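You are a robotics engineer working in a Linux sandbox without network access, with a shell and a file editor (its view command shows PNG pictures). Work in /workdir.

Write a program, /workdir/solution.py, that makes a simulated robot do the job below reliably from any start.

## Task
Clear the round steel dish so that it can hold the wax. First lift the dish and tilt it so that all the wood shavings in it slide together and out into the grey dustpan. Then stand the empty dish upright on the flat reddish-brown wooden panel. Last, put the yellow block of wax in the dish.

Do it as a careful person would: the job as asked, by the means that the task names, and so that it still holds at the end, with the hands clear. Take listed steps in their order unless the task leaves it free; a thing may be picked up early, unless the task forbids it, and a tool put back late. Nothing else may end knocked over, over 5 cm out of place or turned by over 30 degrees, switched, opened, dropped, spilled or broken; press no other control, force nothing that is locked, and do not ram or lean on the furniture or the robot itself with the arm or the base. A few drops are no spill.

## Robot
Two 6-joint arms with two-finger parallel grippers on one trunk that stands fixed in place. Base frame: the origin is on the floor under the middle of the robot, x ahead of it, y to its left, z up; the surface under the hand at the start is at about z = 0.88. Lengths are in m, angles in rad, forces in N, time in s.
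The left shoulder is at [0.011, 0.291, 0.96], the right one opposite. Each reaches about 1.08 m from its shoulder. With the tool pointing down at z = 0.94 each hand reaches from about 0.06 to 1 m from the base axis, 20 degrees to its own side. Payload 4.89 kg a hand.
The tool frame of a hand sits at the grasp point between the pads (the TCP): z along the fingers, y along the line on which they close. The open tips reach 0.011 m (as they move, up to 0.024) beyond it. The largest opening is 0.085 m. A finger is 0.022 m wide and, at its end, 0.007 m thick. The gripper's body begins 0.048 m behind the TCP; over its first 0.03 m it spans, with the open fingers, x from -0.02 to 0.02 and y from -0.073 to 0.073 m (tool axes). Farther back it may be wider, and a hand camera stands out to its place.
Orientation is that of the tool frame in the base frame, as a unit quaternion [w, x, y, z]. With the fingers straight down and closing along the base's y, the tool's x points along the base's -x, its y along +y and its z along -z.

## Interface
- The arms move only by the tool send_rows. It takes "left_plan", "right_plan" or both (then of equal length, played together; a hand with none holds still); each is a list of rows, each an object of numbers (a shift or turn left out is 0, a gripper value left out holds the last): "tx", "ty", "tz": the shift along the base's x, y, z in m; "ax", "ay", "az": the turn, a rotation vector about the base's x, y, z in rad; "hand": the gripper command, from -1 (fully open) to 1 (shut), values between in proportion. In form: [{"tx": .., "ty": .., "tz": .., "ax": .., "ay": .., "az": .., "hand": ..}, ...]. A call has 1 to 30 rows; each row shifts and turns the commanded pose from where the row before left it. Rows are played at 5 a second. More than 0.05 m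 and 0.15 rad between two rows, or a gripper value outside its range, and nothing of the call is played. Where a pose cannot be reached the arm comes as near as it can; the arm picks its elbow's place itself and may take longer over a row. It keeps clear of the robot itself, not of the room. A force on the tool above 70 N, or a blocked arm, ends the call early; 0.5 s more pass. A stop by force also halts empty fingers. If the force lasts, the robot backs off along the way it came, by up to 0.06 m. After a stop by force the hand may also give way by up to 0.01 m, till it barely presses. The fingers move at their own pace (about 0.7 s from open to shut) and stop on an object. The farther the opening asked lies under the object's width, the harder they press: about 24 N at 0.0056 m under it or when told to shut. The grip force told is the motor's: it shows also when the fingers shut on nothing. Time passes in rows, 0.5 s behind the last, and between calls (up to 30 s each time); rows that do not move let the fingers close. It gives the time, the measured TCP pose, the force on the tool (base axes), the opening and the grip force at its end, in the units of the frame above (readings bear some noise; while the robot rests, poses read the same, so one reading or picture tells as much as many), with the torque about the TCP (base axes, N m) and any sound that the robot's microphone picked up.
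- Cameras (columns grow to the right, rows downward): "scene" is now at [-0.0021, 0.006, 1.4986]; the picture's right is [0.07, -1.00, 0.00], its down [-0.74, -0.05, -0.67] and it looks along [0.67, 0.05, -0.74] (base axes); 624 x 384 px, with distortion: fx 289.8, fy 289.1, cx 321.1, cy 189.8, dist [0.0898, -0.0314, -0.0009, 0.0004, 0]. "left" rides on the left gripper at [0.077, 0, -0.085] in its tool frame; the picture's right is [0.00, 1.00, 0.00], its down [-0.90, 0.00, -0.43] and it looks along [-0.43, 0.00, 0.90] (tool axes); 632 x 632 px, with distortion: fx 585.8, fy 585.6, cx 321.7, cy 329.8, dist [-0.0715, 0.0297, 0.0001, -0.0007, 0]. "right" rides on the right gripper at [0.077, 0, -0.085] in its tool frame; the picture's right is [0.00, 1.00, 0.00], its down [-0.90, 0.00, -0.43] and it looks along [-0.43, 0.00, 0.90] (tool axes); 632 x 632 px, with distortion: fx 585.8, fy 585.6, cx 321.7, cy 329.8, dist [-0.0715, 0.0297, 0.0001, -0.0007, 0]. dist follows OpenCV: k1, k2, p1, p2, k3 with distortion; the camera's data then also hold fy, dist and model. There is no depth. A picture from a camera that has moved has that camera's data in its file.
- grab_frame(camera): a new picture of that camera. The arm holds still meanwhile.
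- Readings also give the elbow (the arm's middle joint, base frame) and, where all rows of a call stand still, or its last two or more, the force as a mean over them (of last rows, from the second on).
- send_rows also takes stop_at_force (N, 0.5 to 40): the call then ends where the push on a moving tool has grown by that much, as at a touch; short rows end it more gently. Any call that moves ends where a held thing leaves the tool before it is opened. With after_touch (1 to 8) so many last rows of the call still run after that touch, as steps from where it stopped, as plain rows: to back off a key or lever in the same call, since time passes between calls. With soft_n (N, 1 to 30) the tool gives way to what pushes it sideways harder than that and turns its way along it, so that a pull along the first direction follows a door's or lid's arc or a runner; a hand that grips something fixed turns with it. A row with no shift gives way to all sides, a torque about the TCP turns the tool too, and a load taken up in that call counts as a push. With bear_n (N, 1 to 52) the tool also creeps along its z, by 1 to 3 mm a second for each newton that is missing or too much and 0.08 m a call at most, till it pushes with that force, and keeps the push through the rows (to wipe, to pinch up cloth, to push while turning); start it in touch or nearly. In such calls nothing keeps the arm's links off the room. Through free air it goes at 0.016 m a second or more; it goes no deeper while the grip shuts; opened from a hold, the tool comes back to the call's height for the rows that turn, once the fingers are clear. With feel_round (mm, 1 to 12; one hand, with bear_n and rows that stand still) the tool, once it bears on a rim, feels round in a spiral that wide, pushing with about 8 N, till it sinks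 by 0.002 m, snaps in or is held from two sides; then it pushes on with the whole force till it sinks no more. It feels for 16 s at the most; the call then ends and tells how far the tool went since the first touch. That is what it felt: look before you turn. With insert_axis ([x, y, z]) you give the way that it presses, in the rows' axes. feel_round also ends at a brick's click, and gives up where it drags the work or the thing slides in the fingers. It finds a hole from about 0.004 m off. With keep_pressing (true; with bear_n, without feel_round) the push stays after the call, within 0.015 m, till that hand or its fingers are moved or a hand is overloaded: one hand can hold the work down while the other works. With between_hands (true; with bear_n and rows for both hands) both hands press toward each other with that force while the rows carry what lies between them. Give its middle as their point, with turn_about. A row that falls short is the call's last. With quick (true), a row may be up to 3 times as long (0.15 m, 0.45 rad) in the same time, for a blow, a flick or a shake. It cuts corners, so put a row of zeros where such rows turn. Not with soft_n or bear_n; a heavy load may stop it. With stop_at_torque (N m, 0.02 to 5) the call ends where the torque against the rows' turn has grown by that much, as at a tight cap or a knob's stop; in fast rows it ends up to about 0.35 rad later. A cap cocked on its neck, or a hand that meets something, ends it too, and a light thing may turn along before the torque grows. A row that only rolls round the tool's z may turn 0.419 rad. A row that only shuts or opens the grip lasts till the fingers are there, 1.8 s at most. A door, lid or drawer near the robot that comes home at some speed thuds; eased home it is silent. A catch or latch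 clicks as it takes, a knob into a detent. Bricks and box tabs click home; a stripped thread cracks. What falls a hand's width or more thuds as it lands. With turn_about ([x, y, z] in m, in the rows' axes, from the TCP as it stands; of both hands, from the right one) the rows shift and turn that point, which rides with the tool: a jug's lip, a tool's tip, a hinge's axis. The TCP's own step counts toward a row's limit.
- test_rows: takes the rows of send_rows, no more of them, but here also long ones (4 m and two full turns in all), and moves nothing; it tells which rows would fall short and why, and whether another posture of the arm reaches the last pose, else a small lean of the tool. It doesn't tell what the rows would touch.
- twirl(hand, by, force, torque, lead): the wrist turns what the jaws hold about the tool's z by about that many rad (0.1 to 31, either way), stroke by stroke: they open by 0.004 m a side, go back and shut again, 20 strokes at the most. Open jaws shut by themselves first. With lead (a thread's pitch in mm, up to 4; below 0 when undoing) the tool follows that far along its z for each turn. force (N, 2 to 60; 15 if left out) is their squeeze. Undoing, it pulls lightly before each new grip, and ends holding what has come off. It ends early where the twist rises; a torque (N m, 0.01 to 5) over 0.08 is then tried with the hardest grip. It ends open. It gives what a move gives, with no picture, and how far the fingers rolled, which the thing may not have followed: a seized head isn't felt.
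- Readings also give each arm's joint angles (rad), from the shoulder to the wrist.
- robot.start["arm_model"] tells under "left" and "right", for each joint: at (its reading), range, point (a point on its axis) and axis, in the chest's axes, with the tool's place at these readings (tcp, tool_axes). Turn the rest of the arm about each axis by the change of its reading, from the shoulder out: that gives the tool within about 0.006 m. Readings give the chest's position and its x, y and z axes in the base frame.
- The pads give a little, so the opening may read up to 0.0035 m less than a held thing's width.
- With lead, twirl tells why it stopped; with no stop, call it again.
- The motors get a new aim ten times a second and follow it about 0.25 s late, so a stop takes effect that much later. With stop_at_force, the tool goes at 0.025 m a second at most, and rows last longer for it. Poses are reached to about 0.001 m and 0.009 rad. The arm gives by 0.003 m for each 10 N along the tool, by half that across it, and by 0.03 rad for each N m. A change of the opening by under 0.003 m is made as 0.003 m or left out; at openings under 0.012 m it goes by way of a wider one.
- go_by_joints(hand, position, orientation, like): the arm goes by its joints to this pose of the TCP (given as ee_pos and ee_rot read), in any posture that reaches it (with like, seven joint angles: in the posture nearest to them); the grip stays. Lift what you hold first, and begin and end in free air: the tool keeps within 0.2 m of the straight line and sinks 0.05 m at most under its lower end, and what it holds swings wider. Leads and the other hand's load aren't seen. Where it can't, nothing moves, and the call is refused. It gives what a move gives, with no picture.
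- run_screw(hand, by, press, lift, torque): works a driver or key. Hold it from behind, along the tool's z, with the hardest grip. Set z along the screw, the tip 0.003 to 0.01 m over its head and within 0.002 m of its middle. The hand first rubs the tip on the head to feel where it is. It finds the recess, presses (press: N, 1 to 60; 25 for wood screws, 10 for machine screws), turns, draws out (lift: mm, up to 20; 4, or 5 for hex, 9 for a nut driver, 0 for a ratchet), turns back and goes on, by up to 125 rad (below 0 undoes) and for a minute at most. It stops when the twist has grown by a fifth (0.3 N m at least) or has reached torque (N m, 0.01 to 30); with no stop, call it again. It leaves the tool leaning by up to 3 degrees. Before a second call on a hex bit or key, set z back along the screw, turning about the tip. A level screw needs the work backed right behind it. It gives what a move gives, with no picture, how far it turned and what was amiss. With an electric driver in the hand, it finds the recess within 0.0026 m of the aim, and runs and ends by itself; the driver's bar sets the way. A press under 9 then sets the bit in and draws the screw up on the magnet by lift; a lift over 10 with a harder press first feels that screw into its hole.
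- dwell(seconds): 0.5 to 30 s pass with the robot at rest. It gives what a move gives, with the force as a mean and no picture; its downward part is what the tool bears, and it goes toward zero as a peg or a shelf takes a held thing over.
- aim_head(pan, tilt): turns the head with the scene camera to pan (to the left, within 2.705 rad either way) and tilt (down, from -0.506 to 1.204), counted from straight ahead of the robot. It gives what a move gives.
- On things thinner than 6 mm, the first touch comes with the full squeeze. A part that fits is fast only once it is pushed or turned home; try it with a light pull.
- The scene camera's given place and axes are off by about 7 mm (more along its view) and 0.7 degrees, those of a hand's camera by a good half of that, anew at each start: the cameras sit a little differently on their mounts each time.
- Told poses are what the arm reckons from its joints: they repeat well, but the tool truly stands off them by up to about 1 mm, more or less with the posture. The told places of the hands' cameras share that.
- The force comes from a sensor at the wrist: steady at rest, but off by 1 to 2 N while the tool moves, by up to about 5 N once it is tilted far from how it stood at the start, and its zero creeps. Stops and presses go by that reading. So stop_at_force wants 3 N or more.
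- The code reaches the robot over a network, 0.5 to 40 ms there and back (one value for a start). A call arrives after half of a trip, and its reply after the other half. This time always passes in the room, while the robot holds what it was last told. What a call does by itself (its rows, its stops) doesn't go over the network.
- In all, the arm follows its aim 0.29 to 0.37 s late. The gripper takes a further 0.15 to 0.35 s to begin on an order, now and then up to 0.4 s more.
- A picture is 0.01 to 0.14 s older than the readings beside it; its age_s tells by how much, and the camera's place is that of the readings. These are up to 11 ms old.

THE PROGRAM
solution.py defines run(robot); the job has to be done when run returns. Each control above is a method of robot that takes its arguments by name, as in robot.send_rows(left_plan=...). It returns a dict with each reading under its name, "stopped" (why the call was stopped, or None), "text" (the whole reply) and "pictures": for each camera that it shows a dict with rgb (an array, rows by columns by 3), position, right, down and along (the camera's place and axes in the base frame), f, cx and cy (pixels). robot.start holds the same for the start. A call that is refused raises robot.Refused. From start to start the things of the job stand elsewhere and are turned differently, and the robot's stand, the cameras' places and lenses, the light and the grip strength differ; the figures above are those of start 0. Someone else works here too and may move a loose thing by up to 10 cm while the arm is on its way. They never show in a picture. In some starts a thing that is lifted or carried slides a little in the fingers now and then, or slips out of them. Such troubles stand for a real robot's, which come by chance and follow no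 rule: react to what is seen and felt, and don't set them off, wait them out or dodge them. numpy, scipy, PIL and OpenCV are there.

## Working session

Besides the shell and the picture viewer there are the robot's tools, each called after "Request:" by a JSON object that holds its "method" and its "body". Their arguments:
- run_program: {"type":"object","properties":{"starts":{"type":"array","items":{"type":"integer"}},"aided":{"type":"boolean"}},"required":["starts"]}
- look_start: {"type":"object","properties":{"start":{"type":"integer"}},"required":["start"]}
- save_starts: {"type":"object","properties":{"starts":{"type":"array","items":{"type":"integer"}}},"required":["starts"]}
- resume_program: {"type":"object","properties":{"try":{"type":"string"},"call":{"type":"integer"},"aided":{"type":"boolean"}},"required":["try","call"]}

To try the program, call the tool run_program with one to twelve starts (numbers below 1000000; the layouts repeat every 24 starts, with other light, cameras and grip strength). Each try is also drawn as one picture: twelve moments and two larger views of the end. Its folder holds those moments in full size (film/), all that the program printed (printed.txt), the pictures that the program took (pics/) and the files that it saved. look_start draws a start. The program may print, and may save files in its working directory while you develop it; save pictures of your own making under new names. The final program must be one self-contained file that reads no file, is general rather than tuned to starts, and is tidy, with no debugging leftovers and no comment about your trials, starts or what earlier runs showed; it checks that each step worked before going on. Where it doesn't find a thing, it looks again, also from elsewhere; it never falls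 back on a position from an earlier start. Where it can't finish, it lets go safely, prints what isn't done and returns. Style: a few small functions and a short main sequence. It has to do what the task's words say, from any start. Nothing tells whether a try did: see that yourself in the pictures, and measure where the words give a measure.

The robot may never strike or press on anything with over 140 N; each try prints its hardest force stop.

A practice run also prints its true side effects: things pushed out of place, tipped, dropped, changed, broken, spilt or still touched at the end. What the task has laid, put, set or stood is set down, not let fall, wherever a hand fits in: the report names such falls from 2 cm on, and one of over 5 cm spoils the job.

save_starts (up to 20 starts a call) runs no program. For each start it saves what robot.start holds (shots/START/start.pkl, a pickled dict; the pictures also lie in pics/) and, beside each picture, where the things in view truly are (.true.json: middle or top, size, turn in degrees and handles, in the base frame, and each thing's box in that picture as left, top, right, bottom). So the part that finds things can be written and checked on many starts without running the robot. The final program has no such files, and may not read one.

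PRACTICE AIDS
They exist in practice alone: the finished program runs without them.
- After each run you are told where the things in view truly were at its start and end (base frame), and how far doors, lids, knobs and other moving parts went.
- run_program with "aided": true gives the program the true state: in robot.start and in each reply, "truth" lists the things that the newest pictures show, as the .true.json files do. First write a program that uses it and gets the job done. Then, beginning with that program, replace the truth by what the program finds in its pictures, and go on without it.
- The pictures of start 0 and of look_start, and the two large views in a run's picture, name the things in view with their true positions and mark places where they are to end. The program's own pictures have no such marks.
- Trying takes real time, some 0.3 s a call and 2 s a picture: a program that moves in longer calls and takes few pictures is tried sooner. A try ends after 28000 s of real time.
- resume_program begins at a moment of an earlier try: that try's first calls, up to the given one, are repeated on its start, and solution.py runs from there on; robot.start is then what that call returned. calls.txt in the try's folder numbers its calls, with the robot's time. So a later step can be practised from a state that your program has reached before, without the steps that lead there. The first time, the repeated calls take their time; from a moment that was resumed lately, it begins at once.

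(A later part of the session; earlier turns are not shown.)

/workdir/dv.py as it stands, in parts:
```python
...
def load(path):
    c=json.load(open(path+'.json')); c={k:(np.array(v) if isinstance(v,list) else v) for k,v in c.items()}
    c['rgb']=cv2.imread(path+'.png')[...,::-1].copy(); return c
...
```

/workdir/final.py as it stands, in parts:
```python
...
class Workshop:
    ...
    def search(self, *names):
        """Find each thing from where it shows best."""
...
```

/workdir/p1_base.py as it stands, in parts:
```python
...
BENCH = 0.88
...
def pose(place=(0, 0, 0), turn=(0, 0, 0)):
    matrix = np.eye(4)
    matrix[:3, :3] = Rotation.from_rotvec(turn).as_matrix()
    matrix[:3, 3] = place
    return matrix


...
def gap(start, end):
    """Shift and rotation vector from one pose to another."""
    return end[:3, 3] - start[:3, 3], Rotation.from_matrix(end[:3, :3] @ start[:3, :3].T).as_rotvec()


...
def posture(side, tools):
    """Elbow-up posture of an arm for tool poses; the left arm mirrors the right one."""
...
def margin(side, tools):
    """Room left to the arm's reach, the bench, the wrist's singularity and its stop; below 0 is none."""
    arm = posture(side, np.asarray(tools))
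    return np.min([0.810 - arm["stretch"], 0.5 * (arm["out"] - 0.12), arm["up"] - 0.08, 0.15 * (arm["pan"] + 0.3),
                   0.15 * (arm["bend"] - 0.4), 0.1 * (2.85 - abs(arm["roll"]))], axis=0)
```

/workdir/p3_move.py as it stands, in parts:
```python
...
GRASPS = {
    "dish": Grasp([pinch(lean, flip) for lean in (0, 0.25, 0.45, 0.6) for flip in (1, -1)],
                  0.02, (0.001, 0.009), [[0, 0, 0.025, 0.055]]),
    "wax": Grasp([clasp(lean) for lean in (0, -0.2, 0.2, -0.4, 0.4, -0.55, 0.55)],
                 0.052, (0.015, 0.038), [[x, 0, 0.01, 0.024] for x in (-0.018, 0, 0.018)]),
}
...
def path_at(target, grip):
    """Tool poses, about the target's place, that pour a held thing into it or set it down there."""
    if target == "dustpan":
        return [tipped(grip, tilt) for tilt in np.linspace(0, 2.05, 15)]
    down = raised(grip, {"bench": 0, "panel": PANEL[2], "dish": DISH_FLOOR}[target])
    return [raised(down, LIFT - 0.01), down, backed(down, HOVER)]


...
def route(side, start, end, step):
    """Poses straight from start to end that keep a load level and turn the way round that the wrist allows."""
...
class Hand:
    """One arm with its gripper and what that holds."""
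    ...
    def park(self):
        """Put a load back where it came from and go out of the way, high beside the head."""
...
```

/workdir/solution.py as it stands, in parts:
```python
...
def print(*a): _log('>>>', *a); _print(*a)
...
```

```bash
cd /workdir && cat p2_see.py
```

```text
# ---------------------------------------------------------------- seeing

TRAY = np.vstack([box(0.216, 0.243, 0.003, x=0.028), box(0.055, 0.243, 0.055, x=-0.053)])
HANDLE = box(0.125, 0.024, 0.015, x=-0.143, z=0.045)
LIP = box(0.044, 0.243, 0.003, x=0.114)
RIM = np.array([[RIM_RADIUS * np.cos(yaw), RIM_RADIUS * np.sin(yaw), RIM_HEIGHT] for yaw in YAWS])

# height of the top view, turns that look different, width of the border that has to differ,
# the score that nothing else reaches, and the convex parts that show in each cue
Model = namedtuple("Model", "height turns border sure faint upsets cues")
MODELS = {
    "dustpan": Model(0.01, 2 * np.pi, 0.02, 0.48, 0.005, None, {"grey": [TRAY, HANDLE], "dark": [LIP]}),
    "panel": Model(PANEL[2], np.pi, 0.015, 0.5, 0.06, None, {"red": [box(*PANEL)]}),
    "dish": Model(RIM_HEIGHT, 0.0, 0.008, 0.6, 0.08, [0.2, 0.2, 0, 0.01], {"edge": [RIM]}),
    "wax": Model(0.015, np.pi, 0.008, 0.55, 0.1, [0, 0, 0.1, 0.012], {"yellow": [box(*WAX)]}),
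}


def ramp(values, low, high):
    return np.clip((values - low) / (high - low), 0, 1)


def grid(middle, half, cell):
    """Points of a level square, with rows along x and columns along y, and how far each is from the middle."""
    x, y = np.mgrid[-round(half / cell):round(half / cell) + 1, -round(half / cell):round(half / cell) + 1] * cell
    return middle + np.dstack([x, y, 0 * x]), np.hypot(x, y)


def slopes(image):
    return [cv2.Sobel(image, -1, *axis) / 8 for axis in ((0, 1), (1, 0))]


class View:
    """A picture, read as colours at points in space; balls (x, y, z, radius) hide what is behind them."""

    def __init__(self, picture, balls=(), wood=0.0, shift=0.0):
        self.picture, self.balls, self.wood = picture, np.asarray(balls), wood
        self.eye = np.asarray(picture["position"]) + shift
        red, green, blue = np.moveaxis(np.log(cv2.GaussianBlur(np.float32(picture["rgb"]), (0, 0), 0.8) + 4), -1, 0)
        self.colours = np.dstack([red - green, green - blue, green])

    def colours_at(self, points):
        """Redness, yellowness and brightness against the bench's wood, and which of the points are in sight."""
        camera, rays = self.picture, points - self.eye
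        depth = np.maximum(rays @ camera["along"], 1e-3)
        x, y = rays @ camera["right"] / depth, rays @ camera["down"] / depth
        k1, k2, p1, p2, k3 = camera["dist"]
        r2 = x * x + y * y
        scale = 1 + k1 * r2 + k2 * r2 ** 2 + k3 * r2 ** 3
        u = camera["f"] * (x * scale + 2 * p1 * x * y + p2 * (r2 + 2 * x * x)) + camera["cx"]
        v = camera["fy"] * (y * scale + p1 * (r2 + 2 * y * y) + 2 * p2 * x * y) + camera["cy"]
        rows, columns = self.colours.shape[:2]
        seen = (r2 < 2) & (u > 1) & (u < columns - 2) & (v > 1) & (v < rows - 2)
        rays = np.float32(rays / np.linalg.norm(rays, axis=-1, keepdims=True))
        for ball in self.balls:
            centre = ball[:3] - self.eye
            if centre @ centre > 2 * ball[3] ** 2:      # not the camera's own housing
                seen &= rays @ np.float32(centre) < np.sqrt(centre @ centre - ball[3] ** 2)
        colours = cv2.remap(self.colours, np.float32(u), np.float32(v), cv2.INTER_LINEAR,
                            borderMode=cv2.BORDER_REPLICATE)
        return np.float32(colours - self.wood), seen

    def to_plane(self, points, z):
        """Where the rays through points meet a level plane."""
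        return self.eye[:2] + (points[..., :2] - self.eye[:2]) * (self.eye[2] - z) / (self.eye[2] - points[..., 2:])

    def pixel_size(self, point):
        return np.linalg.norm(self.eye - point) / self.picture["f"]

    def wood_colour(self):
        colours, seen = self.colours_at(grid([0.6, 0, BENCH], 0.35, 0.005)[0])
        warmth = colours[..., 0] + colours[..., 1]
        return np.median(colours[seen & (warmth > np.percentile(warmth[seen], 80) - 0.2)], axis=0)


def cue_maps(cue, colours, seen, sharpness):
    """Evidence for a cue as channels between -1 and 1; 0 where nothing is seen."""
    red, yellow, bright = np.moveaxis(colours, -1, 0)
    if cue == "edge":
        x, y = slopes(colours * np.float32([3, 3, 1]))
        xx, yy, xy = (x * x).sum(-1), (y * y).sum(-1), (x * y).sum(-1)
        maps = np.dstack([xx - yy, 2 * xy]) / (xx + yy + (0.04 * sharpness) ** 2)[..., None]
    else:
        maps = 2 * {"grey": ramp(-red - 0.4 * yellow, 0.1, 0.22),
                    "dark": ramp(-bright, 0.1, 0.5) * ramp(-red - 0.4 * yellow, 0.1, 0.22),
                    "red": ramp(red, 0.04, 0.1) * ramp(-yellow, -0.3, -0.2),
                    "yellow": ramp(yellow, 0.14, 0.3) * ramp(bright, -1.1, -0.7)}[cue][..., None] - 1
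    return np.float32(maps * seen[..., None])


def template(cue, outlines, border):
    """What a cue's maps show of convex outlines (in cells, round the middle); a perfect match gives 1."""
    half = int(np.abs(np.vstack(outlines)).max() + border) + 2
    fine = np.zeros((8 * half + 4,) * 2, np.uint8)
    for outline in outlines:
        cv2.fillConvexPoly(fine, cv2.convexHull(np.int32(np.round((outline[:, ::-1] + half) * 4 + 1.5))), 1)
    inside = cv2.resize(np.float32(fine), None, fx=0.25, fy=0.25, interpolation=cv2.INTER_AREA)
    if cue == "edge":
        x, y = slopes(inside)
        return np.dstack([x * x - y * y, 2 * x * y]) / (x * x + y * y).sum()
    around = cv2.dilate(inside, cv2.getStructuringElement(cv2.MORPH_ELLIPSE, (2 * round(border) + 1,) * 2)) - inside
    return (inside / inside.sum() - around / around.sum())[..., None] / 2


def correlate(image, weights):
    return cv2.filter2D(np.float32(image), -1, weights, borderType=cv2.BORDER_CONSTANT)


def match(model, view, guess, reach, cell, changes, doubt):
    """Score and frame of the best fit within reach of a guess, changed by one of the poses.

    What is in sight and agrees scores up to 1; doubt is taken off for all that is in sight.
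    """
    size = max(np.linalg.norm(part[:, :2], axis=1).max() for parts in model.cues.values() for part in parts)
    middle = carried(guess, [0, 0, model.height])
    points, away = grid(middle, reach + size + 0.03, cell)
    colours, seen = view.colours_at(points)
    scores = np.zeros((len(changes), *seen.shape), np.float32)
    for cue, parts in model.cues.items():
        maps = cue_maps(cue, colours, seen, min(1, cell / view.pixel_size(middle)))
        for score, frame in zip(scores, guess @ changes):
            outlines = [(view.to_plane(carried(frame, part), middle[2]) - middle[:2]) / cell for part in parts]
            weights = template(cue, outlines, model.border / cell) / len(model.cues)
            score += sum(correlate(maps[..., channel], weights[..., channel]) for channel in range(maps.shape[2]))
            score -= doubt * correlate(seen, np.linalg.norm(weights, axis=2))
    best = np.unravel_index(np.argmax(np.where(away <= reach, scores - 0.03 * away, -9)), scores.shape)
    return scores[best], pose(points[best[1:]] - middle) @ guess @ changes[best[0]]


def descend(model, view, frame, reach, steps, doubt):
    """Fit from coarse to fine, with steps of tilt, turn and height."""
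    counts = np.array(list(product(*[range(-2, 3) if step else [0] for step in steps])))
    for scale in (1, 0.5, 0.25):
        changes = np.array([pose([0, 0, model.height + rise], turn) @ pose([0, 0, -model.height])
                            for *turn, rise in scale * counts * steps])
        changes = changes[(frame @ changes)[:, 2, 3] > BENCH - 0.001]
        score, frame = match(model, view, frame, reach, scale * model.border / 2, changes, doubt)
        reach = scale * model.border
    return score, frame


def refine(name, view, guess, reach, doubt=0.5):
    """Score and frame of a thing near a guess; it is taken to be tilted or raised only if that fits clearly better."""
    model = MODELS[name]
    plain = descend(model, view, guess, reach, [0, 0, 0.1 * bool(model.turns), 0], doubt)
    if not model.upsets or view.pixel_size(guess[:3, 3]) > 0.002:
        return plain
    free = descend(model, view, guess, reach, model.upsets, doubt)
    return free if free[0] > plain[0] + 0.1 else plain


def locate(name, view, guess, reach):
    """Score and frame of a thing anywhere within reach and turned in any way."""
    model = MODELS[name]
    if model.turns:
        guess = match(model, view, guess, reach, model.border / 2, spins(YAWS[YAWS < model.turns - np.pi][::2]), 0)[1]
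    return refine(name, view, guess, 2 * model.border if model.turns else reach, 0)


def litter(view, dish):
    """Share of the dish's floor in sight that shows sharp edges: shavings have them, bare steel has none."""
    points, away = grid(carried(dish, [0, 0, DISH_FLOOR]), 0.03, 0.0005)
    colours, seen = view.colours_at(points)
    mouth = carried(dish, [0, 0, RIM_HEIGHT])
    seen &= (away < 0.026) & (np.linalg.norm(view.to_plane(points, mouth[2]) - mouth[:2], axis=-1) < 0.042)
    edges = np.hypot(*slopes(cv2.GaussianBlur(colours[..., 2], (0, 0), 1))) > 0.025
    return (edges & seen).sum() / max(seen.sum(), 1)


def free_spot(view):
    """The widest patch of bare bench where both hands reach."""
    points, away = grid([0.58, 0, BENCH], 0.3, 0.004)
    colours, seen = view.colours_at(points)
    bare = seen & (abs(colours) < [0.05, 0.1, 0.25]).all(axis=-1)
    room = 0.004 * cv2.distanceTransform(cv2.medianBlur(np.uint8(bare), 7), cv2.DIST_L2, 5)
    return pose(points[np.unravel_index(np.argmax(np.where(away < 0.2, room - 0.05 * away, -1)), room.shape)])


def camera_shift(view, tool, width):
    """How far a hand's camera sits from its told place, in tool axes, by the dark outline of the open fingertips."""
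    marks = np.array([[x, 0, 0.011, 0, -1, 0] for x in np.linspace(-0.005, 0.006, 6)]      # point, way out
                     + [[-0.011, 0, z, 0, -1, 0] for z in np.linspace(-0.008, 0.004, 6)]
                     + [[0.0097, y, 0.0097, 1, 0, 0] for y in (0.001, 0.002, 0.004, 0.006)]) + [0, width / 2, 0, 0, 0, 0]
    points, ways = np.hsplit(np.vstack([marks, marks * [1, -1, 1, 1, -1, 1]]), 2)
    shift = np.zeros(3)
    for step in (0.001, 0.0003):
        shifts = shift + step * np.mgrid[-12:13, -12:13, -12:13].reshape(3, -1).T
        outside, inside = [view.colours_at(carried(tool, points + out * ways - shifts[:, None]))[0][..., 2]
                           for out in (step, -step)]
        shift = shifts[np.argmax(np.tanh((outside - inside) / 0.3).sum(axis=1))]
    return shift


def arm_balls(side, tool, elbow, width):
    """Balls (x, y, z, radius) that cover an arm and its fingers."""
    shoulder, forearm_end, wrist, centre = posture(side, tool)["joints"]
    upper_end = elbow + wrist - forearm_end
    links = [(shoulder, upper_end, 0.09), (upper_end, elbow, 0.09), (elbow, forearm_end, 0.065),
             (forearm_end, wrist, 0.065), (wrist, centre, 0.065),
             (*carried(tool, [[0, 0, -0.27], [0, 0, -0.1]]), 0.05),
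             (*carried(tool, [[0.05, 0, -0.1], [0.077, 0, -0.09]]), 0.03)]
    for sign in (-1, 1):
        tip, root, knuckle = carried(tool, [[0, sign * (width / 2 + out), z]
                                            for out, z in ((0.006, 0.016), (0.007, -0.012), (0.03, -0.05))])
        links += [(tip, root, 0.013), (root, knuckle, 0.016)]
    return [[*point, radius] for start, end, radius in links
            for point in np.linspace(start, end, int(1.5 * np.linalg.norm(end - start) / radius) + 2)]
```

```bash
cd /workdir && ls runs/009_start26 && head -50 runs/009_start26/log.txt | cut -c1-220 && head -30 runs/009_start26/calls.txt | cut -c1-300
```

```text
calls.txt
film
film.png
log.txt
pics
printed.txt
rec.pkl
solution.py
        T dish [0.894, -0.164, 0.9] yaw -129.0 tilt 0
        T dustpan [0.596, -0.109, 0.912] yaw -7.0 tilt 0
        T panel [0.885, 0.044, 0.889] yaw -9.0 tilt 0
        T wax [0.835, 0.278, 0.891] yaw 20.0 tilt 0
  1 t=2.4 r n=6 [0.2991, -0.2857, 1.4394] w=0.0852 F=[0.0, -0.3, -0.2]
  2 t=4.8 l n=9 [0.2998, 0.2866, 1.4402] w=0.0852 F=[0.1, -0.6, 0.1]
  3 grab_frame {'camera': 'scene'}
  4 grab_frame {'camera': 'right'}
  5 grab_frame {'camera': 'left'}
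      locate dustpan (3, 'scene') [ 0.618 -0.108  0.88 ] tilt 0 score 0.73 moved 108 err [-13.   6.] dyaw -0
      locate dustpan (4, 'right') [ 0.638 -0.12   0.88 ] tilt 0 score 0.65 moved 121 err [ 7. -7.] dyaw -0
      locate dustpan (5, 'left') [ 0.65 -0.02  0.88] tilt 0 score 0.29 moved 36 err [19. 93.] dyaw -6
      locate panel (3, 'scene') [0.871 0.049 0.88 ] tilt 0 score 0.90 moved 256 err [-14.   5.] dyaw -1
      locate panel (4, 'right') [0.852 0.002 0.88 ] tilt 0 score 0.28 moved 233 err [-32. -42.] dyaw -84
      locate panel (5, 'left') [0.858 0.09  0.88 ] tilt 0 score 0.45 moved 255 err [-27.  46.] dyaw -90
      locate dish (3, 'scene') [ 0.88  -0.158  0.88 ] tilt 0 score 0.82 moved 304 err [-14.   6.]
      locate dish (4, 'right') [ 0.904 -0.169  0.88 ] tilt 0 score 0.88 moved 330 err [10. -5.]
      locate dish (5, 'left') [0.519 0.124 0.913] tilt 26 score 0.43 moved 160 err [-367.  289.]
      GRIP dish right lean 21 room +0.014 cam +0.24 yaw 90 ('dustpan', 'panel')
  6 t=15.1 r n=1 [0.2993, -0.2855, 1.4396] w=0.0204 F=[-0.3, -0.3, -0.5] hand=0.53
  7 t=19.5 r n=19 [0.8733, -0.2498, 1.0355] w=0.0204 F=[-0.6, -0.9, 0.3]
  8 grab_frame {'camera': 'right'}
      refine dish (8, 'right') [ 0.895 -0.166  0.88 ] tilt 0 score 0.46 moved 9 err [ 1. -2.]
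  9 t=24.9 r n=18 [0.8645, -0.2161, 0.9546] w=0.0204 F=[0.3, -0.2, 1.2]
 10 grab_frame {'camera': 'right'}
      refine dish (10, 'right') [ 0.895 -0.165  0.88 ] tilt 0 score 0.35 moved 1 err [ 1. -1.]
 11 t=27.9 r n=7 [0.8646, -0.2019, 0.9217] w=0.0204 F=[-0.1, -0.4, 0.7]
 12 t=29.1 r n=1 [0.8646, -0.2018, 0.9214] w=0.0055 F=[0.0, -0.2, 1.2] hand=1.00
        T dish [0.894, -0.165, 0.902] yaw -130.0 tilt 2
 13 t=31.3 r n=8 [0.8645, -0.2023, 1.0062] w=0.0055 F=[-0.1, -0.5, -0.5]
        T dish [0.894, -0.165, 0.986] yaw -130.0 tilt 2
 14 t=33.7 r n=9 [0.6145, -0.2199, 1.0074] w=0.0055 F=[0.1, -0.2, 0.1]
        T dish [0.638, -0.179, 0.987] yaw -121.0 tilt 2
 15 grab_frame {'camera': 'right'}
      refine dustpan (15, 'right') [ 0.633 -0.115  0.88 ] tilt 0 score 0.05 moved 17 err [ 2. -2.] dyaw 1
 16 t=40.5 r n=30 [0.6192, -0.1508, 0.9987] w=0.0055 F=[-0.5, -0.8, -0.7]
        T dish [0.65, -0.16, 0.958] yaw -159.0 tilt 79
 17 t=43.7 r n=13 [0.6115, -0.0998, 1.0348] w=0.0055 F=[-1.8, -0.9, 0.9]
        T dish [0.645, -0.129, 1.009] yaw 161.0 tilt 115
 18 t=45.1 r n=4 [0.611, -0.0995, 1.0346] w=0.0055 F=[-1.7, -0.8, 0.8]
 19 t=46.0 r n=18 [0.611, -0.0995, 1.0345] w=0.0055 F=[-2.0, -0.9, 0.8]
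>>> Looking again: the right hand fell short.
 20 t=46.8 r n=1 [0.611, -0.0995, 1.0345] w=0.0055 F=[-2.1, -0.8, 0.6]
 21 t=51.2 r n=19 [0.8642, -0.2022, 1.0069] w=0.0055 F=[-0.4, -0.1, 0.4]
        T dish [0.894, -0.165, 0.988] yaw -130.0 tilt 2
 22 t=52.6 r n=4 [0.8644, -0.2022, 0.9607] w=0.0055 F=[-0.3, -0.3, 0.4]
        T dish [0.894, -0.165, 0.941] yaw -129.0 tilt 2
 23 t=57.5 r n=25 [0.8645, -0.2021, 0.9213] w=0.0055 F=[-0.5, -0.3, 1.6] STOP stopped in row 22 (right hand): the force on the tool changed by as mu
        T dish [0.894, -0.165, 0.901] yaw -129.0 tilt 2
 24 t=58.7 r n=1 [0.8646, -0.2021, 0.9213] w=0.0187 F=[0.1, -0.5, 1.3] hand=0.56
1 2.4 s send_rows
2 4.8 s send_rows
3 4.8 s grab_frame
4 4.8 s grab_frame
5 4.9 s grab_frame
6 15.1 s send_rows
7 19.5 s send_rows
8 19.5 s grab_frame
9 24.9 s send_rows
10 24.9 s grab_frame
11 27.9 s send_rows
12 29.1 s send_rows
13 31.3 s send_rows
14 33.7 s send_rows
15 33.8 s grab_frame
16 40.5 s send_rows
17 43.7 s send_rows
18 45.1 s send_rows
19 46.0 s send_rows
20 46.8 s send_rows
21 51.2 s send_rows
22 52.6 s send_rows
23 57.5 s send_rows
24 58.7 s send_rows
25 60.7 s send_rows
26 64.9 s send_rows
27 64.9 s grab_frame
28 64.9 s grab_frame
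29 65.0 s grab_frame
30 73.6 s send_rows
```

```bash
cd /workdir && head -40 runs/009_start34/log.txt | cut -c1-220 && head -24 runs/009_start34/calls.txt | cut -c1-400; cat kin.py | head -60
```

```text
        T dish [0.911, -0.246, 0.9] yaw 33.0 tilt 0
        T dustpan [0.433, -0.146, 0.912] yaw 13.0 tilt 0
        T panel [0.837, 0.049, 0.889] yaw -108.0 tilt 0
        T wax [0.759, 0.323, 0.891] yaw -107.0 tilt 0
  1 t=2.8 r n=7 [0.2993, -0.2855, 1.4394] w=0.0853 F=[0.9, 0.0, -0.2]
  2 t=4.9 l n=7 [0.2998, 0.2858, 1.4397] w=0.0853 F=[-0.3, -0.1, 0.0]
  3 grab_frame {'camera': 'scene'}
  4 grab_frame {'camera': 'right'}
  5 grab_frame {'camera': 'left'}
      locate dustpan (3, 'scene') [ 0.462 -0.152  0.88 ] tilt 0 score 0.80 moved 219 err [ -5. -14.] dyaw -2
      locate dustpan (4, 'right') [ 0.465 -0.135  0.88 ] tilt 0 score 0.85 moved 206 err [-2.  3.] dyaw -0
      locate dustpan (5, 'left') [ 0.465 -0.135  0.88 ] tilt 0 score 0.39 moved 206 err [-2.  3.] dyaw -0
      locate panel (3, 'scene') [0.832 0.034 0.88 ] tilt 0 score 0.90 moved 215 err [ -5. -15.] dyaw -1
      locate panel (4, 'right') [ 0.721 -0.6    0.88 ] tilt 0 score 0.26 moved 608 err [-116. -649.] dyaw -5
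      locate panel (5, 'left') [0.834 0.056 0.88 ] tilt 0 score 0.62 moved 221 err [-3.  7.] dyaw -1
      locate dish (3, 'scene') [ 0.912 -0.267  0.88 ] tilt 0 score 0.70 moved 396 err [  1. -21.]
      locate dish (4, 'right') [ 0.907 -0.245  0.88 ] tilt 0 score 0.88 moved 377 err [-4.  1.]
      locate dish (5, 'left') [0.468 0.17  0.915] tilt 26 score 0.41 moved 229 err [-435.  418.]
      GRIP dish right lean 16 room +0.017 cam -0.00 yaw 80 ('dustpan', 'panel')
  6 t=15.9 r n=1 [0.2996, -0.2855, 1.4395] w=0.0196 F=[0.0, 0.3, -0.2] hand=0.53
  7 t=20.4 r n=19 [0.892, -0.3257, 1.0396] w=0.0196 F=[-0.1, -0.5, -1.2]
  8 grab_frame {'camera': 'right'}
      refine dish (8, 'right') [ 0.913 -0.246  0.88 ] tilt 0 score 0.41 moved 6 err [2. 0.]
  9 t=26.0 r n=18 [0.9037, -0.302, 0.956] w=0.0196 F=[0.1, 0.2, -0.5]
 10 grab_frame {'camera': 'right'}
      refine dish (10, 'right') [ 0.913 -0.247  0.88 ] tilt 0 score 0.27 moved 1 err [ 2. -1.]
 11 t=29.5 r n=8 [0.904, -0.2947, 0.9235] w=0.0196 F=[0.8, -0.1, 0.3]
 12 t=30.7 r n=1 [0.904, -0.2947, 0.9233] w=0.0052 F=[0.2, -0.3, 0.4] hand=1.00
 13 t=33.0 r n=8 [0.9037, -0.2946, 1.0077] w=0.0052 F=[0.6, 0.4, -1.5]
        T dish [0.912, -0.246, 0.985] yaw 31.0 tilt 1
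 14 t=36.5 r n=14 [0.504, -0.2474, 1.0082] w=0.0052 F=[1.3, 0.6, -1.2]
        T dish [0.493, -0.201, 0.987] yaw 54.0 tilt 1
 15 grab_frame {'camera': 'right'}
      refine dustpan (15, 'right') [ 0.447 -0.143  0.88 ] tilt 0 score 0.05 moved 19 err [-20.  -4.] dyaw -2
 16 t=43.3 r n=30 [0.4658, -0.1715, 1.0087] w=0.0052 F=[-1.7, -2.4, 4.7]
        T dish [0.47, -0.182, 0.959] yaw 21.0 tilt 81
 17 t=46.4 r n=13 [0.4541, -0.1213, 1.0298] w=0.0052 F=[-2.1, -3.7, 6.7]
        T dish [0.464, -0.154, 0.992] yaw -4.0 tilt 111
 18 t=47.3 r n=17 [0.4542, -0.121, 1.0307] w=0.0052 F=[-1.7, -3.9, 6.5]
>>> Looking again: the right hand fell short.
1 2.8 s send_rows
2 4.9 s send_rows
3 4.9 s grab_frame
4 4.9 s grab_frame
5 4.9 s grab_frame
6 15.9 s send_rows
7 20.4 s send_rows
8 20.4 s grab_frame
9 26.0 s send_rows
10 26.0 s grab_frame
11 29.5 s send_rows
12 30.7 s send_rows
13 33.0 s send_rows
14 36.5 s send_rows
15 36.5 s grab_frame
16 43.3 s send_rows
17 46.4 s send_rows
18 47.3 s send_rows
19 48.1 s send_rows
20 52.8 s send_rows
21 54.3 s send_rows
22 59.1 s send_rows
23 60.4 s send_rows
24 62.5 s send_rows
import numpy as np
from scipy.spatial.transform import Rotation as Rot
def solve_arm(side, T):
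    """Joint angles (elbow up) and wrist height for tool poses T[..., 4, 4]."""
    s = 1 if side=='right' else -1
    m = np.array([1, s, 1])
    x, z = T[..., :3, 0]*m, T[..., :3, 2]*m
    w = T[..., :3, 3]*m - 0.2421*z - [0.06, -0.42, 0.96]
    q1 = np.arctan2(w[...,1], w[...,0]) - np.arcsin(np.minimum(0.134/np.hypot(w[...,0], w[...,1]), 1))
    n = np.stack([-np.sin(q1), np.cos(q1), 0*q1], -1); u=np.stack([np.cos(q1), np.sin(q1), 0*q1], -1)
    f = np.cross(z, n); f /= np.linalg.norm(f, axis=-1, keepdims=True)
    w1 = w - 0.1*f
    r, h = (w1*u).sum(-1), w1[...,2]
    c = (r*r+h*h-0.425**2-0.392**2)/(2*0.425*0.392)
    q3 = np.arccos(np.clip(c,-1,1))
    q2 = np.arctan2(r,h)-np.arctan2(0.392*np.sin(q3), 0.425+0.392*np.cos(q3))
    q4 = q2+q3+np.arctan2(f[...,2], (f*u).sum(-1))
    q5 = np.arccos((z*n).sum(-1))
    q6 = np.arctan2((x*np.cross(z,f)).sum(-1)*-1, -(x*f).sum(-1))
    return np.stack([q1,q2,q3,q4,q5,q6],-1), h+0.96, np.hypot(r,h)
if __name__=='__main__':
    import pickle,re
    from lib0 import *
    for s in range(3):
        S=pickle.load(open(f'shots/{s}/start.pkl','rb'))
        for side in ('left','right'):
            T=np.eye(4); T[:3,:3]=quat2R(S[side+'_ee_rot']); T[:3,3]=S[side+'_ee_pos']
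            print(np.round(solve_arm(side,T)[0],3),S[side+'_joint angles'])
    T=np.eye(4); T[:3,:3]=rv([0,-1.3,0])@rv([0,0,np.pi/2])@DOWN; T[:3,3]=[0.661,-0.19,1.1]
    print(solve_arm('right',T),[0.244, 0.311, 0.0, 2.122, 3.732, 1.81, -1.517])
    m=S['arm_model']['right']; P=np.array(m['point']); print(np.linalg.norm(P[4]-P[3]),np.linalg.norm(np.array(m['tcp'])-P[5]), np.linalg.norm(P[6]-P[5]))
```

```bash
cd /workdir && cat p1_base.py p2_see.py p3_move.py > solution.py && cat >> solution.py <<'EOF'

def run(robot):
    s = robot.start
    print(s['text'][:1200])
    w, x, y, z = s["right_ee_rot"]
    P = pose(s["right_ee_pos"], Rotation.from_quat([x, y, z, w]).as_rotvec())
    print(posture('right', P), margin('right', P))
    for rows in ([{'tz': 0.015}], [{'tz': 0.005}], [{'tz': -0.015}], [{'ty': -0.015}], [{'tx': 0.015}],[{'tx': -0.015}], [{'ax': 0.1}], [{'ax': -0.1}]):
        r = robot.test_rows(right_plan=rows)
        print(rows, r['text'])
    r = robot.send_rows(right_plan=[{'tz': 0.015}, {'ax': 0.1}])
    print(r['text'])
EOF
```

```text
(no output)
```

Request:
{"method": "resume_program", "body": {"try": "009_start26", "call": 18}}

```text
start 26: the program ran to its end; ended at 46 s after 9 calls; force stops 0; side effects: oil dish tipped; oil dish is still touched; picture: runs/010_start26/film.png
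truly, at the start (base frame, m): steel oil dish middle [0.894, -0.164, 0.9], turned -129.0 degrees; dustpan middle [0.596, -0.109, 0.912], turned -7.0 degrees; wood shaving middle [0.879, -0.172, 0.896], turned -129.0 degrees; wood shaving middle [0.9, -0.151, 0.893], turned -127.0 degrees; wood shaving middle [0.915, -0.181, 0.895], turned -129.0 degrees; cherry panel middle [0.885, 0.044, 0.889], turned -9.0 degrees; beeswax block middle [0.835, 0.278, 0.891], turned 20.0 degrees; sanding block middle [0.56, 0.11, 0.895], turned -100.0 degrees; diamond sharpening stone middle [0.55, 0.4, 0.893], turned -179.0 degrees; leather strop middle [0.679, 0.356, 0.888], turned 179.0 degrees; short pine board middle [0.373, 0.42, 0.89], turned 180.0 degrees
truly, at the end (base frame, m): steel oil dish middle [0.645, -0.129, 1.009], turned 161.0 degrees; dustpan middle [0.596, -0.109, 0.912], turned -7.0 degrees; wood shaving middle [0.625, -0.073, 0.894], turned 158.0 degrees; wood shaving middle [0.661, -0.098, 0.89], turned -116.0 degrees; wood shaving middle [0.66, -0.072, 0.892], turned -58.0 degrees; cherry panel middle [0.885, 0.044, 0.889], turned -9.0 degrees; beeswax block middle [0.835, 0.278, 0.891], turned 20.0 degrees; sanding block middle [0.56, 0.11, 0.895], turned -100.0 degrees
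': np.float64(0.7833865523580263), 'out': np.float64(0.7685941958381399), 'up': array(0.15151717), 'bend': np.float64(0.4938343334545704), 'roll': np.float64(2.4364470128522964), 'joints': [array([-0.02322002, -0.30991627,  0.96      ]), array([0.66889259, 0.04907979, 1.11151717]), array([0.59230605, 0.15038873, 1.11151717]), array([0.57798316, 0.13956106, 1.01314229])]} 0.014075150018185555
[{'tz': 0.015}] right hand would fall short: row 1 (row 1: the arm would meet the robot's body; short by 0.015 m and 0.0 rad; no clear posture reaches the last pose from here; it does with the tool turned by [0.262, 0.035, -0.017] rad about the base axes)
[{'tz': 0.005}] right hand would fall short: row 1 (row 1: the arm would meet the robot's body; short by 0.004 m and 0.0 rad; no clear posture reaches the last pose from here; it does with the tool turned by [0.262, 0.035, -0.017] rad about the base axes)
[{'tz': -0.015}] every row is in reach
[{'ty': -0.015}] every row is in reach
[{'tx': 0.015}] right hand would fall short: row 1 (row 1: the arm would meet the robot's body; short by 0.015 m and 0.0 rad; no clear posture reaches the last pose from here; it does with the tool turned by [-0.192, -0.035, -0.175] rad about the base axes)
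[{'tx': -0.015}] every row is in reach
[{'ax': 0.1}] every row is in reach
[{'ax': -0.1}] right hand would fall short: row 1 (row 1: the arm would meet the robot's body; short by 0.0 m and 0.105 rad; no clear posture reaches the last pose from here; it does with the tool turned by [-0.192, -0.052, -0.157] rad about the base axes)
t: 46.0
left_ee_pos: [0.2995, 0.2864, 1.4403]
left_ee_rot: [0.0, 0.0, 1.0, 0.0]
left_force: [-0.1, -0.3, 0.6]
left_ft_torque: [0.04, -0.02, 0.0]
left_width: 0.0852
left_grip_force: 0.0
left_joint angles: [-0.002, -0.241, 0.0, 0.901, 0.66, 1.571, -0.002]
left_elbow: [-0.041, 0.4131, 1.373]
right_ee_pos: [0.6111, -0.0992, 1.0345]
right_ee_rot: [-0.303, -0.19, -0.648, 0.673]
right_force: [-1.9, -0.9, 0.5]
right_ft_torque: [0.09, 0.09, 0.34]
right_width: 0.0055
right_grip_force: 30.7
right_joint angles: [0.648, 1.1, 0.0, 0.578, -0.073, 2.625, 2.436]
right_elbow: [0.358, -0.186, 1.153]
right hand out of reach, approached as far as the arm can: row 1 (row 1: the arm would meet the robot's body; short by 0.015 m and 0.0 rad)
right joints allow a turn about the tool's z of: [0.524, 0.0]
chest position: [0.0001, 0.0001, 0.9601]
chest axes: [[1.0, 0.0, 0.0], [0.0, 1.0, 0.0], [0.0, 0.0, 1.0]]
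head pan, tilt: [0.012, 0.77]
```

```bash
cd /workdir && cat p1_base.py p2_see.py p3_move.py > solution.py && cat >> solution.py <<'EOF'
import pickle, re
def run(robot):
    rng = np.random.default_rng(1)
    h = Hand(robot, 'right'); l = Hand(robot, 'left')
    h.park(); l.park()
    out = []
    while len(out) < 400:
        grip = GRASPS['dish'].grips[rng.integers(8)]
        frame = pose([rng.uniform(0.35, 0.7), rng.uniform(-0.35, 0.0), BENCH], [0, 0, rng.uniform(-np.pi, np.pi)])
        path = frame @ np.array(path_at('dustpan', grip))
        if margin('right', path).min() < 0.0: continue
        way = route('right', h.pose, path[0], 0.2)
        way = way[len(way) // 4::max(1, len(way) // 4)][:-1] + list(path)
        rows = [dict(zip(("tx", "ty", "tz", "ax", "ay", "az"), np.concatenate(gap(a, b)).tolist())) for a, b in zip([h.pose, *way], way)]
        try:
            t = robot.test_rows(right_plan=rows)['text']
        except robot.Refused as e:
            t = 'REFUSED ' + str(e)
        out.append((np.array(way), t))
    pickle.dump(out, open('tests.pkl', 'wb'))
    print(sum('every row' in t for _, t in out), 'ok')
EOF
```

```text
(no output)
```

Request:
{"method": "run_program", "body": {"starts": [0], "aided": true}}

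```text
start 0: the program ran to its end; ended at 12 s after 402 calls; force stops 0; side effects: none; picture: runs/011_start0/film.png
truly, at the start (base frame, m): steel oil dish middle [0.821, -0.253, 0.9], turned -53.0 degrees; dustpan middle [0.513, -0.141, 0.912], turned 159.0 degrees; wood shaving middle [0.825, -0.27, 0.896], turned -53.0 degrees; wood shaving middle [0.81, -0.245, 0.893], turned -51.0 degrees; wood shaving middle [0.843, -0.238, 0.895], turned -53.0 degrees; cherry panel middle [0.871, 0.247, 0.889], turned -99.0 degrees; beeswax block middle [0.538, 0.22, 0.891], turned 76.0 degrees
truly, at the end (base frame, m): steel oil dish middle [0.821, -0.253, 0.9], turned -53.0 degrees; dustpan middle [0.513, -0.141, 0.912], turned 159.0 degrees; wood shaving middle [0.825, -0.27, 0.896], turned -53.0 degrees; wood shaving middle [0.81, -0.245, 0.893], turned -51.0 degrees; wood shaving middle [0.843, -0.238, 0.895], turned -53.0 degrees; cherry panel middle [0.871, 0.247, 0.889], turned -99.0 degrees; beeswax block middle [0.538, 0.22, 0.891], turned 76.0 degrees
381 ok
```

```bash
cd /workdir && cat p1_base.py p2_see.py p3_move.py > lib1.py && cat > t15.py <<'EOF'
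from lib1 import *
import pickle,re
out=pickle.load(open('runs/011_start0/tests.pkl','rb'))
def elbow(side,T):
    a=posture(side,T); sh,fe,wr,ce=a['joints']
    # plane of forearm
    ahead=np.stack([np.cos(a['pan']),np.sin(a['pan']),0*a['pan']],-1)
    d=a['stretch']; ang=np.arctan2(a['up'],a['out'])-np.arccos(np.clip((d*d+.392**2-.425**2)/(2*d*.392),-1,1))
    dirv=ahead*np.cos(ang)[...,None]+np.array([0,0,1])*np.sin(ang)[...,None]
    return fe-0.392*dirv, fe, dirv
def dist(T,p):
    e,fe,dv=elbow('right',T)
    P=T[...,:3,:3]@np.array(p)+T[...,:3,3]
    t=np.clip(((P-e)*dv).sum(-1),0,.392)
    return np.linalg.norm(P-e-dv*t[...,None],axis=-1)
good=[]
for way,t in out:
    if 'every row' in t: good.append(way[-15:]); continue
    r=int(re.search(r'\(row (\d+)',t).group(1))-1
    T=way[r]; a=posture('right',T)
    print(len(way),t[28:150]); print('     bend %.2f roll %.2f stretch %.2f'%(a['bend'],a['roll'],a['stretch']),'cam %.3f prev %.3f'%(dist(T,[0.077,0,-0.085]),dist(way[r-1],[0.077,0,-0.085])), 'axis', [round(float(dist(T,[0,0,z])),3) for z in (0,-0.05,-0.1,-0.15)])
G=np.concatenate(good)
d=dist(G,[0.077,0,-0.085]); print(np.sort(d)[:20].round(3))
for z in (0,-.05,-.1,-.15): print(z,np.sort(dist(G,[0,0,z]))[:10].round(3))
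T=pose([0.6111, -0.0992, 1.0345],Rotation.from_quat([-0.19, -0.648, 0.673,-0.303]).as_rotvec())
print(elbow('right',T), dist(T,[0.077,0,-0.085]), [round(float(dist(T,[0,0,z])),3) for z in (0,-0.05,-0.1,-0.15)])
EOF
python t15.py
```

```text
19  row 15, 16, 17, 18, 19 (row 15: the arm would meet the robot's body; short by 0.005 m and 0.052 rad; no clear posture rea
     bend 0.50 roll 0.80 stretch 0.51 cam 0.137 prev 0.131 axis [0.178, 0.145, 0.123, 0.12]
17  row 14, 15, 16, 17 (row 14: the arm would meet the robot's body; short by 0.015 m and 0.157 rad; no clear posture reaches
     bend 0.46 roll 1.07 stretch 0.65 cam 0.145 prev 0.137 axis [0.173, 0.14, 0.119, 0.117]
19  row 19 (row 19: the arm would meet the robot's body; short by 0.01 m and 0.035 rad; no clear posture reaches the last pos
     bend 0.95 roll 1.64 stretch 0.81 cam 0.163 prev 0.186 axis [0.068, 0.087, 0.106, 0.125]
19  row 19 (row 19: the arm would meet the robot's body; short by 0.03 m and 0.105 rad; no clear posture reaches the last pos
     bend 0.90 roll 1.67 stretch 0.79 cam 0.149 prev 0.173 axis [0.068, 0.083, 0.102, 0.122]
17  row 16, 17 (row 16: the arm would meet the robot's body; short by 0.013 m and 0.122 rad; no clear posture reaches the las
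     bend 0.58 roll 1.65 stretch 0.70 cam 0.149 prev 0.160 axis [0.151, 0.129, 0.118, 0.122]
19  row 18, 19 (row 18: the arm would meet the robot's body; short by 0.003 m and 0.035 rad; no clear posture reaches the las
     bend 0.86 roll 1.60 stretch 0.78 cam 0.158 prev 0.178 axis [0.11, 0.112, 0.119, 0.131]
17  row 17 (row 17: the arm would meet the robot's body; short by 0.015 m and 0.052 rad; no clear posture reaches the last po
     bend 0.75 roll 1.75 stretch 0.73 cam 0.143 prev 0.165 axis [0.109, 0.104, 0.108, 0.121]
19  row 17, 18, 19 (row 17: the arm would meet the robot's body; short by 0.004 m and 0.035 rad; no clear posture reaches the
     bend 0.50 roll 1.41 stretch 0.68 cam 0.153 prev 0.155 axis [0.17, 0.141, 0.123, 0.12]
18  row 18 (row 18: the arm would meet the robot's body; short by 0.003 m and 0.035 rad; no clear posture reaches the last po
     bend 0.63 roll 2.41 stretch 0.78 cam 0.157 prev 0.183 axis [0.113, 0.099, 0.098, 0.113]
17  row 16, 17 (row 16: the arm would meet the robot's body; short by 0.019 m and 0.175 rad; no clear posture reaches the las
     bend 0.54 roll 1.65 stretch 0.73 cam 0.138 prev 0.153 axis [0.145, 0.123, 0.113, 0.119]
18  row 18 (row 18: the arm would meet the robot's body; short by 0.008 m and 0.07 rad; no clear posture reaches the last pos
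     bend 0.77 roll 2.37 stretch 0.80 cam 0.148 prev 0.182 axis [0.078, 0.078, 0.091, 0.112]
18  row 16, 17, 18 (row 16: the arm would meet the robot's body; short by 0.006 m and 0.052 rad; no clear posture reaches the
     bend 0.55 roll 1.43 stretch 0.74 cam 0.145 prev 0.154 axis [0.162, 0.137, 0.122, 0.122]
17  row 16, 17 (row 16: the arm would meet the robot's body; short by 0.01 m and 0.087 rad; no clear posture reaches the last
     bend 0.57 roll 1.65 stretch 0.67 cam 0.154 prev 0.163 axis [0.156, 0.133, 0.121, 0.123]
17  row 15, 16, 17 (row 15: the arm would meet the robot's body; short by 0.004 m and 0.035 rad; no clear posture reaches the
     bend 0.58 roll 1.44 stretch 0.74 cam 0.147 prev 0.158 axis [0.162, 0.138, 0.124, 0.124]
18  row 17, 18 (row 17: the arm would meet the robot's body; short by 0.017 m and 0.157 rad; no clear posture reaches the las
     bend 0.51 roll 1.66 stretch 0.66 cam 0.152 prev 0.159 axis [0.158, 0.132, 0.118, 0.12]
18  row 17, 18 (row 17: the arm would meet the robot's body; short by 0.012 m and 0.105 rad; no clear posture reaches the las
     bend 0.65 roll 1.63 stretch 0.74 cam 0.143 prev 0.160 axis [0.138, 0.122, 0.116, 0.123]
17  row 16, 17 (row 16: the arm would meet the robot's body; short by 0.007 m and 0.052 rad; no clear posture reaches the las
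     bend 0.65 roll 1.63 stretch 0.71 cam 0.152 prev 0.166 axis [0.147, 0.129, 0.121, 0.125]
18  row 18 (row 18: the arm would meet the robot's body; short by 0.033 m and 0.122 rad; no clear posture reaches the last po
     bend 0.88 roll -1.46 stretch 0.79 cam 0.077 prev 0.110 axis [0.068, 0.082, 0.1, 0.121]
18  row 18 (row 18: the arm would meet the robot's body; short by 0.041 m and 0.157 rad; no clear posture reaches the last po
     bend 0.87 roll 1.68 stretch 0.80 cam 0.137 prev 0.163 axis [0.056, 0.072, 0.093, 0.116]
[0.065 0.086 0.088 0.097 0.099 0.101 0.104 0.104 0.105 0.105 0.105 0.105
 0.105 0.105 0.106 0.107 0.107 0.107 0.107 0.108]
0 [0.09  0.093 0.096 0.097 0.101 0.103 0.103 0.106 0.11  0.11 ]
-0.05 [0.1   0.1   0.101 0.103 0.105 0.109 0.11  0.111 0.111 0.111]
-0.1 [0.096 0.097 0.107 0.108 0.112 0.113 0.113 0.114 0.114 0.115]
-0.15 [0.107 0.11  0.115 0.115 0.115 0.116 0.116 0.116 0.116 0.116]
(array([ 0.35793386, -0.18599574,  1.15274705]), array([0.66889259, 0.04907979, 1.11141717]), array([ 0.79326207,  0.59968249, -0.10543337])) 0.1499079847147463 [0.123, 0.101, 0.095, 0.107]
```

```bash
cd /workdir && cat plan_test.py; cat t14.py; grep -h "litter" runs/00[6-9]*/log.txt | cut -c1-200 | awk 'NR%2==1' | head -50
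```

```text
import json,pickle,time,sys
exec(''.join(open(f).read() for f in ('p1_base.py','p2_see.py','p3_move.py')))
TN={'dustpan':'dustpan','panel':'cherry panel','dish':'steel oil dish','wax':'beeswax block'}
def places(s):
    th={}
    for c in ['scene','left','right']:
        for t in json.load(open(f'shots/{s}/pics/000_{c}.true.json'))['things']: th[t['name']]=t
    P={}
    for n,tn in TN.items():
        t=th[tn]; y=np.radians(t['yaw']); P[n]=pose([*t['centre'][:2],BENCH],[0,0,y])@pose([0.035*(n=='dustpan'),0,0])
    return P
def leg(side,a,b):
    r=route(side,a,b,0.03); return f'{margin(side,r).min():+.3f}/{len(r):2d}'
if __name__=='__main__':
  for s in range(24):
    P=places(s); t0=time.time(); line=f'{s:2d}'
    for name,targets in (('dish',('dustpan','panel')),('wax',('dish',))):
        _,rm,side,grip,pl=choose_grip(name,targets,P,carried(P['dustpan'],WALLS)); H=home(side)
        g=pl@grip; line+=f' | {side[0]} lean{np.degrees(np.arccos(-grip[2,2])):3.0f} cam{grip[2,0]:+.2f} {leg(side,H,backed(g,HOVER))} [{margin(side,[g,raised(g,LIFT)]).min():+.3f}]'
        cur=raised(g,LIFT)
        for t in targets:
            path=path_at(t,grip); _,room,aim=best_turn(side,cur,t,P[t],path); T=aim@path
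            line+=f' {leg(side,cur,T[0])} [{room:+.3f}]'
            line+=' S'*int(apart(aim,P[t])>0.01)
            if t=='dustpan': line+=f' dir{np.degrees(gap(P[t],aim)[1][2]):4.0f} lip{carried(T[-1]@np.linalg.inv(grip),[RIM_RADIUS,0,RIM_HEIGHT])[2]-BENCH:.3f}'
            cur=T[0]
        line+=' '+leg(side,T[-1],H)
        P['dish']=raised(P['panel'],PANEL[2])
    print(line,f'{time.time()-t0:.1f}s')
from plan_test import *
DP=np.vstack([RIM,RIM*[0.78,0.78,0]])
for s in range(24):
    P=places(s); pl=choose_grip('dish',('dustpan','panel'),P,carried(P['dustpan'],WALLS))
    if pl.room<0.005:
        P['bench']=pose([0.65,0,BENCH]); pl=choose_grip('dish',('dustpan','bench'),P,carried(P['dustpan'],WALLS))
    path=path_at('dustpan',pl.grip); _,room,aim=best_turn(pl.side,raised(pl.frame@pl.grip,LIFT),'dustpan',P['dustpan'],path); T=aim@path
    a=raised(T[-1],0.015); sh,tu=gap(a,T[0])
    W=np.array([pose(a[:3,3]+f*sh,f*tu)@pose(-a[:3,3])@a for f in np.linspace(0,1,20)])
    walls=carried(P['dustpan'],WALLS)
    def dm(W):
        D=np.vstack([carried(w@np.linalg.inv(pl.grip),DP) for w in W]); return D[:,2].min()-BENCH, np.linalg.norm(D[:,None]-walls,axis=-1).min()
    print(s,pl.side,'%.3f room %.3f back %.3f'%(pl.room,room,margin(pl.side,W).min()),'dish z/wall pour %.3f %.3f back %.3f %.3f'%(*dm(T),*dm(W)),'hand %.3f %.3f'%(clearance(T[None],walls)[0],clearance(W[None],walls)[0]))
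      litter (19, 'left') 0.025 shavings(pan) [(0.028, -0.003, 0.892), (-0.001, 0.021, 0.89), (-0.039, 0.044, 0.893)]
      litter (19, 'right') 0.043 shavings(pan) [(0.014, 0.026, 0.893)]
      litter (35, 'right') 0.089 shavings(pan) [(-0.006, 0.042, 0.892), (0.014, 0.026, 0.893)]
      litter (19, 'left') 0.000 shavings(pan) [(0.035, -0.001, 0.894), (0.04, 0.048, 0.89), (-0.005, 0.024, 0.892)]
      litter (19, 'left') 0.000 shavings(pan) [(-0.001, -0.031, 0.892), (0.023, 0.027, 0.89), (0.026, -0.011, 0.893)]
      litter (38, 'left') 0.013 shavings(pan) [(0.021, 0.006, 0.894), (-0.019, 0.027, 0.894), (-0.005, -0.02, 0.892)]
      litter (38, 'left') 0.000 shavings(pan) [(-0.063, 0.042, 0.892), (-0.058, 0.008, 0.89), (0.013, 0.025, 0.893)]
      litter (20, 'right') 0.000 shavings(pan) [(-0.018, -0.007, 0.894), (0.031, -0.007, 0.894), (0.022, 0.022, 0.893)]
      litter (19, 'right') 0.000 shavings(pan) [(-0.002, -0.032, 0.89), (-0.026, -0.054, 0.892)]
      litter (19, 'right') 0.000 shavings(pan) [(0.009, 0.016, 0.894)]
      litter (20, 'right') 0.017 shavings(pan) [(-0.011, 0.057, 0.893), (0.008, -0.022, 0.894)]
      litter (20, 'right') 0.000 shavings(pan) [(-0.011, 0.057, 0.893), (0.008, -0.022, 0.894)]
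      litter (27, 'right') 0.000 shavings(pan) [(-0.011, 0.057, 0.893), (0.008, -0.022, 0.894)]
      litter (20, 'right') 0.000 shavings(pan) [(0.083, -0.032, 0.896), (0.074, -0.101, 0.891), (-0.005, -0.005, 0.893)]
      litter (20, 'right') 0.000 shavings(pan) [(0.083, -0.032, 0.896), (0.074, -0.101, 0.891), (-0.005, -0.005, 0.893)]
      litter (20, 'right') 0.000 shavings(pan) [(-0.03, -0.002, 0.892), (-0.005, -0.001, 0.89), (-0.019, 0.037, 0.894)]
      litter (20, 'right') 0.003 shavings(pan) [(-0.03, -0.002, 0.892), (-0.005, -0.001, 0.89), (-0.019, 0.037, 0.894)]
      litter (27, 'right') 0.000 shavings(pan) [(-0.03, -0.002, 0.892)]
      litter (21, 'right') 0.062 shavings(pan) [(-0.016, 0.009, 0.893), (0.081, 0.046, 0.891)]
      litter (21, 'right') 0.001 shavings(pan) [(-0.016, 0.009, 0.893), (0.081, 0.046, 0.891)]
```

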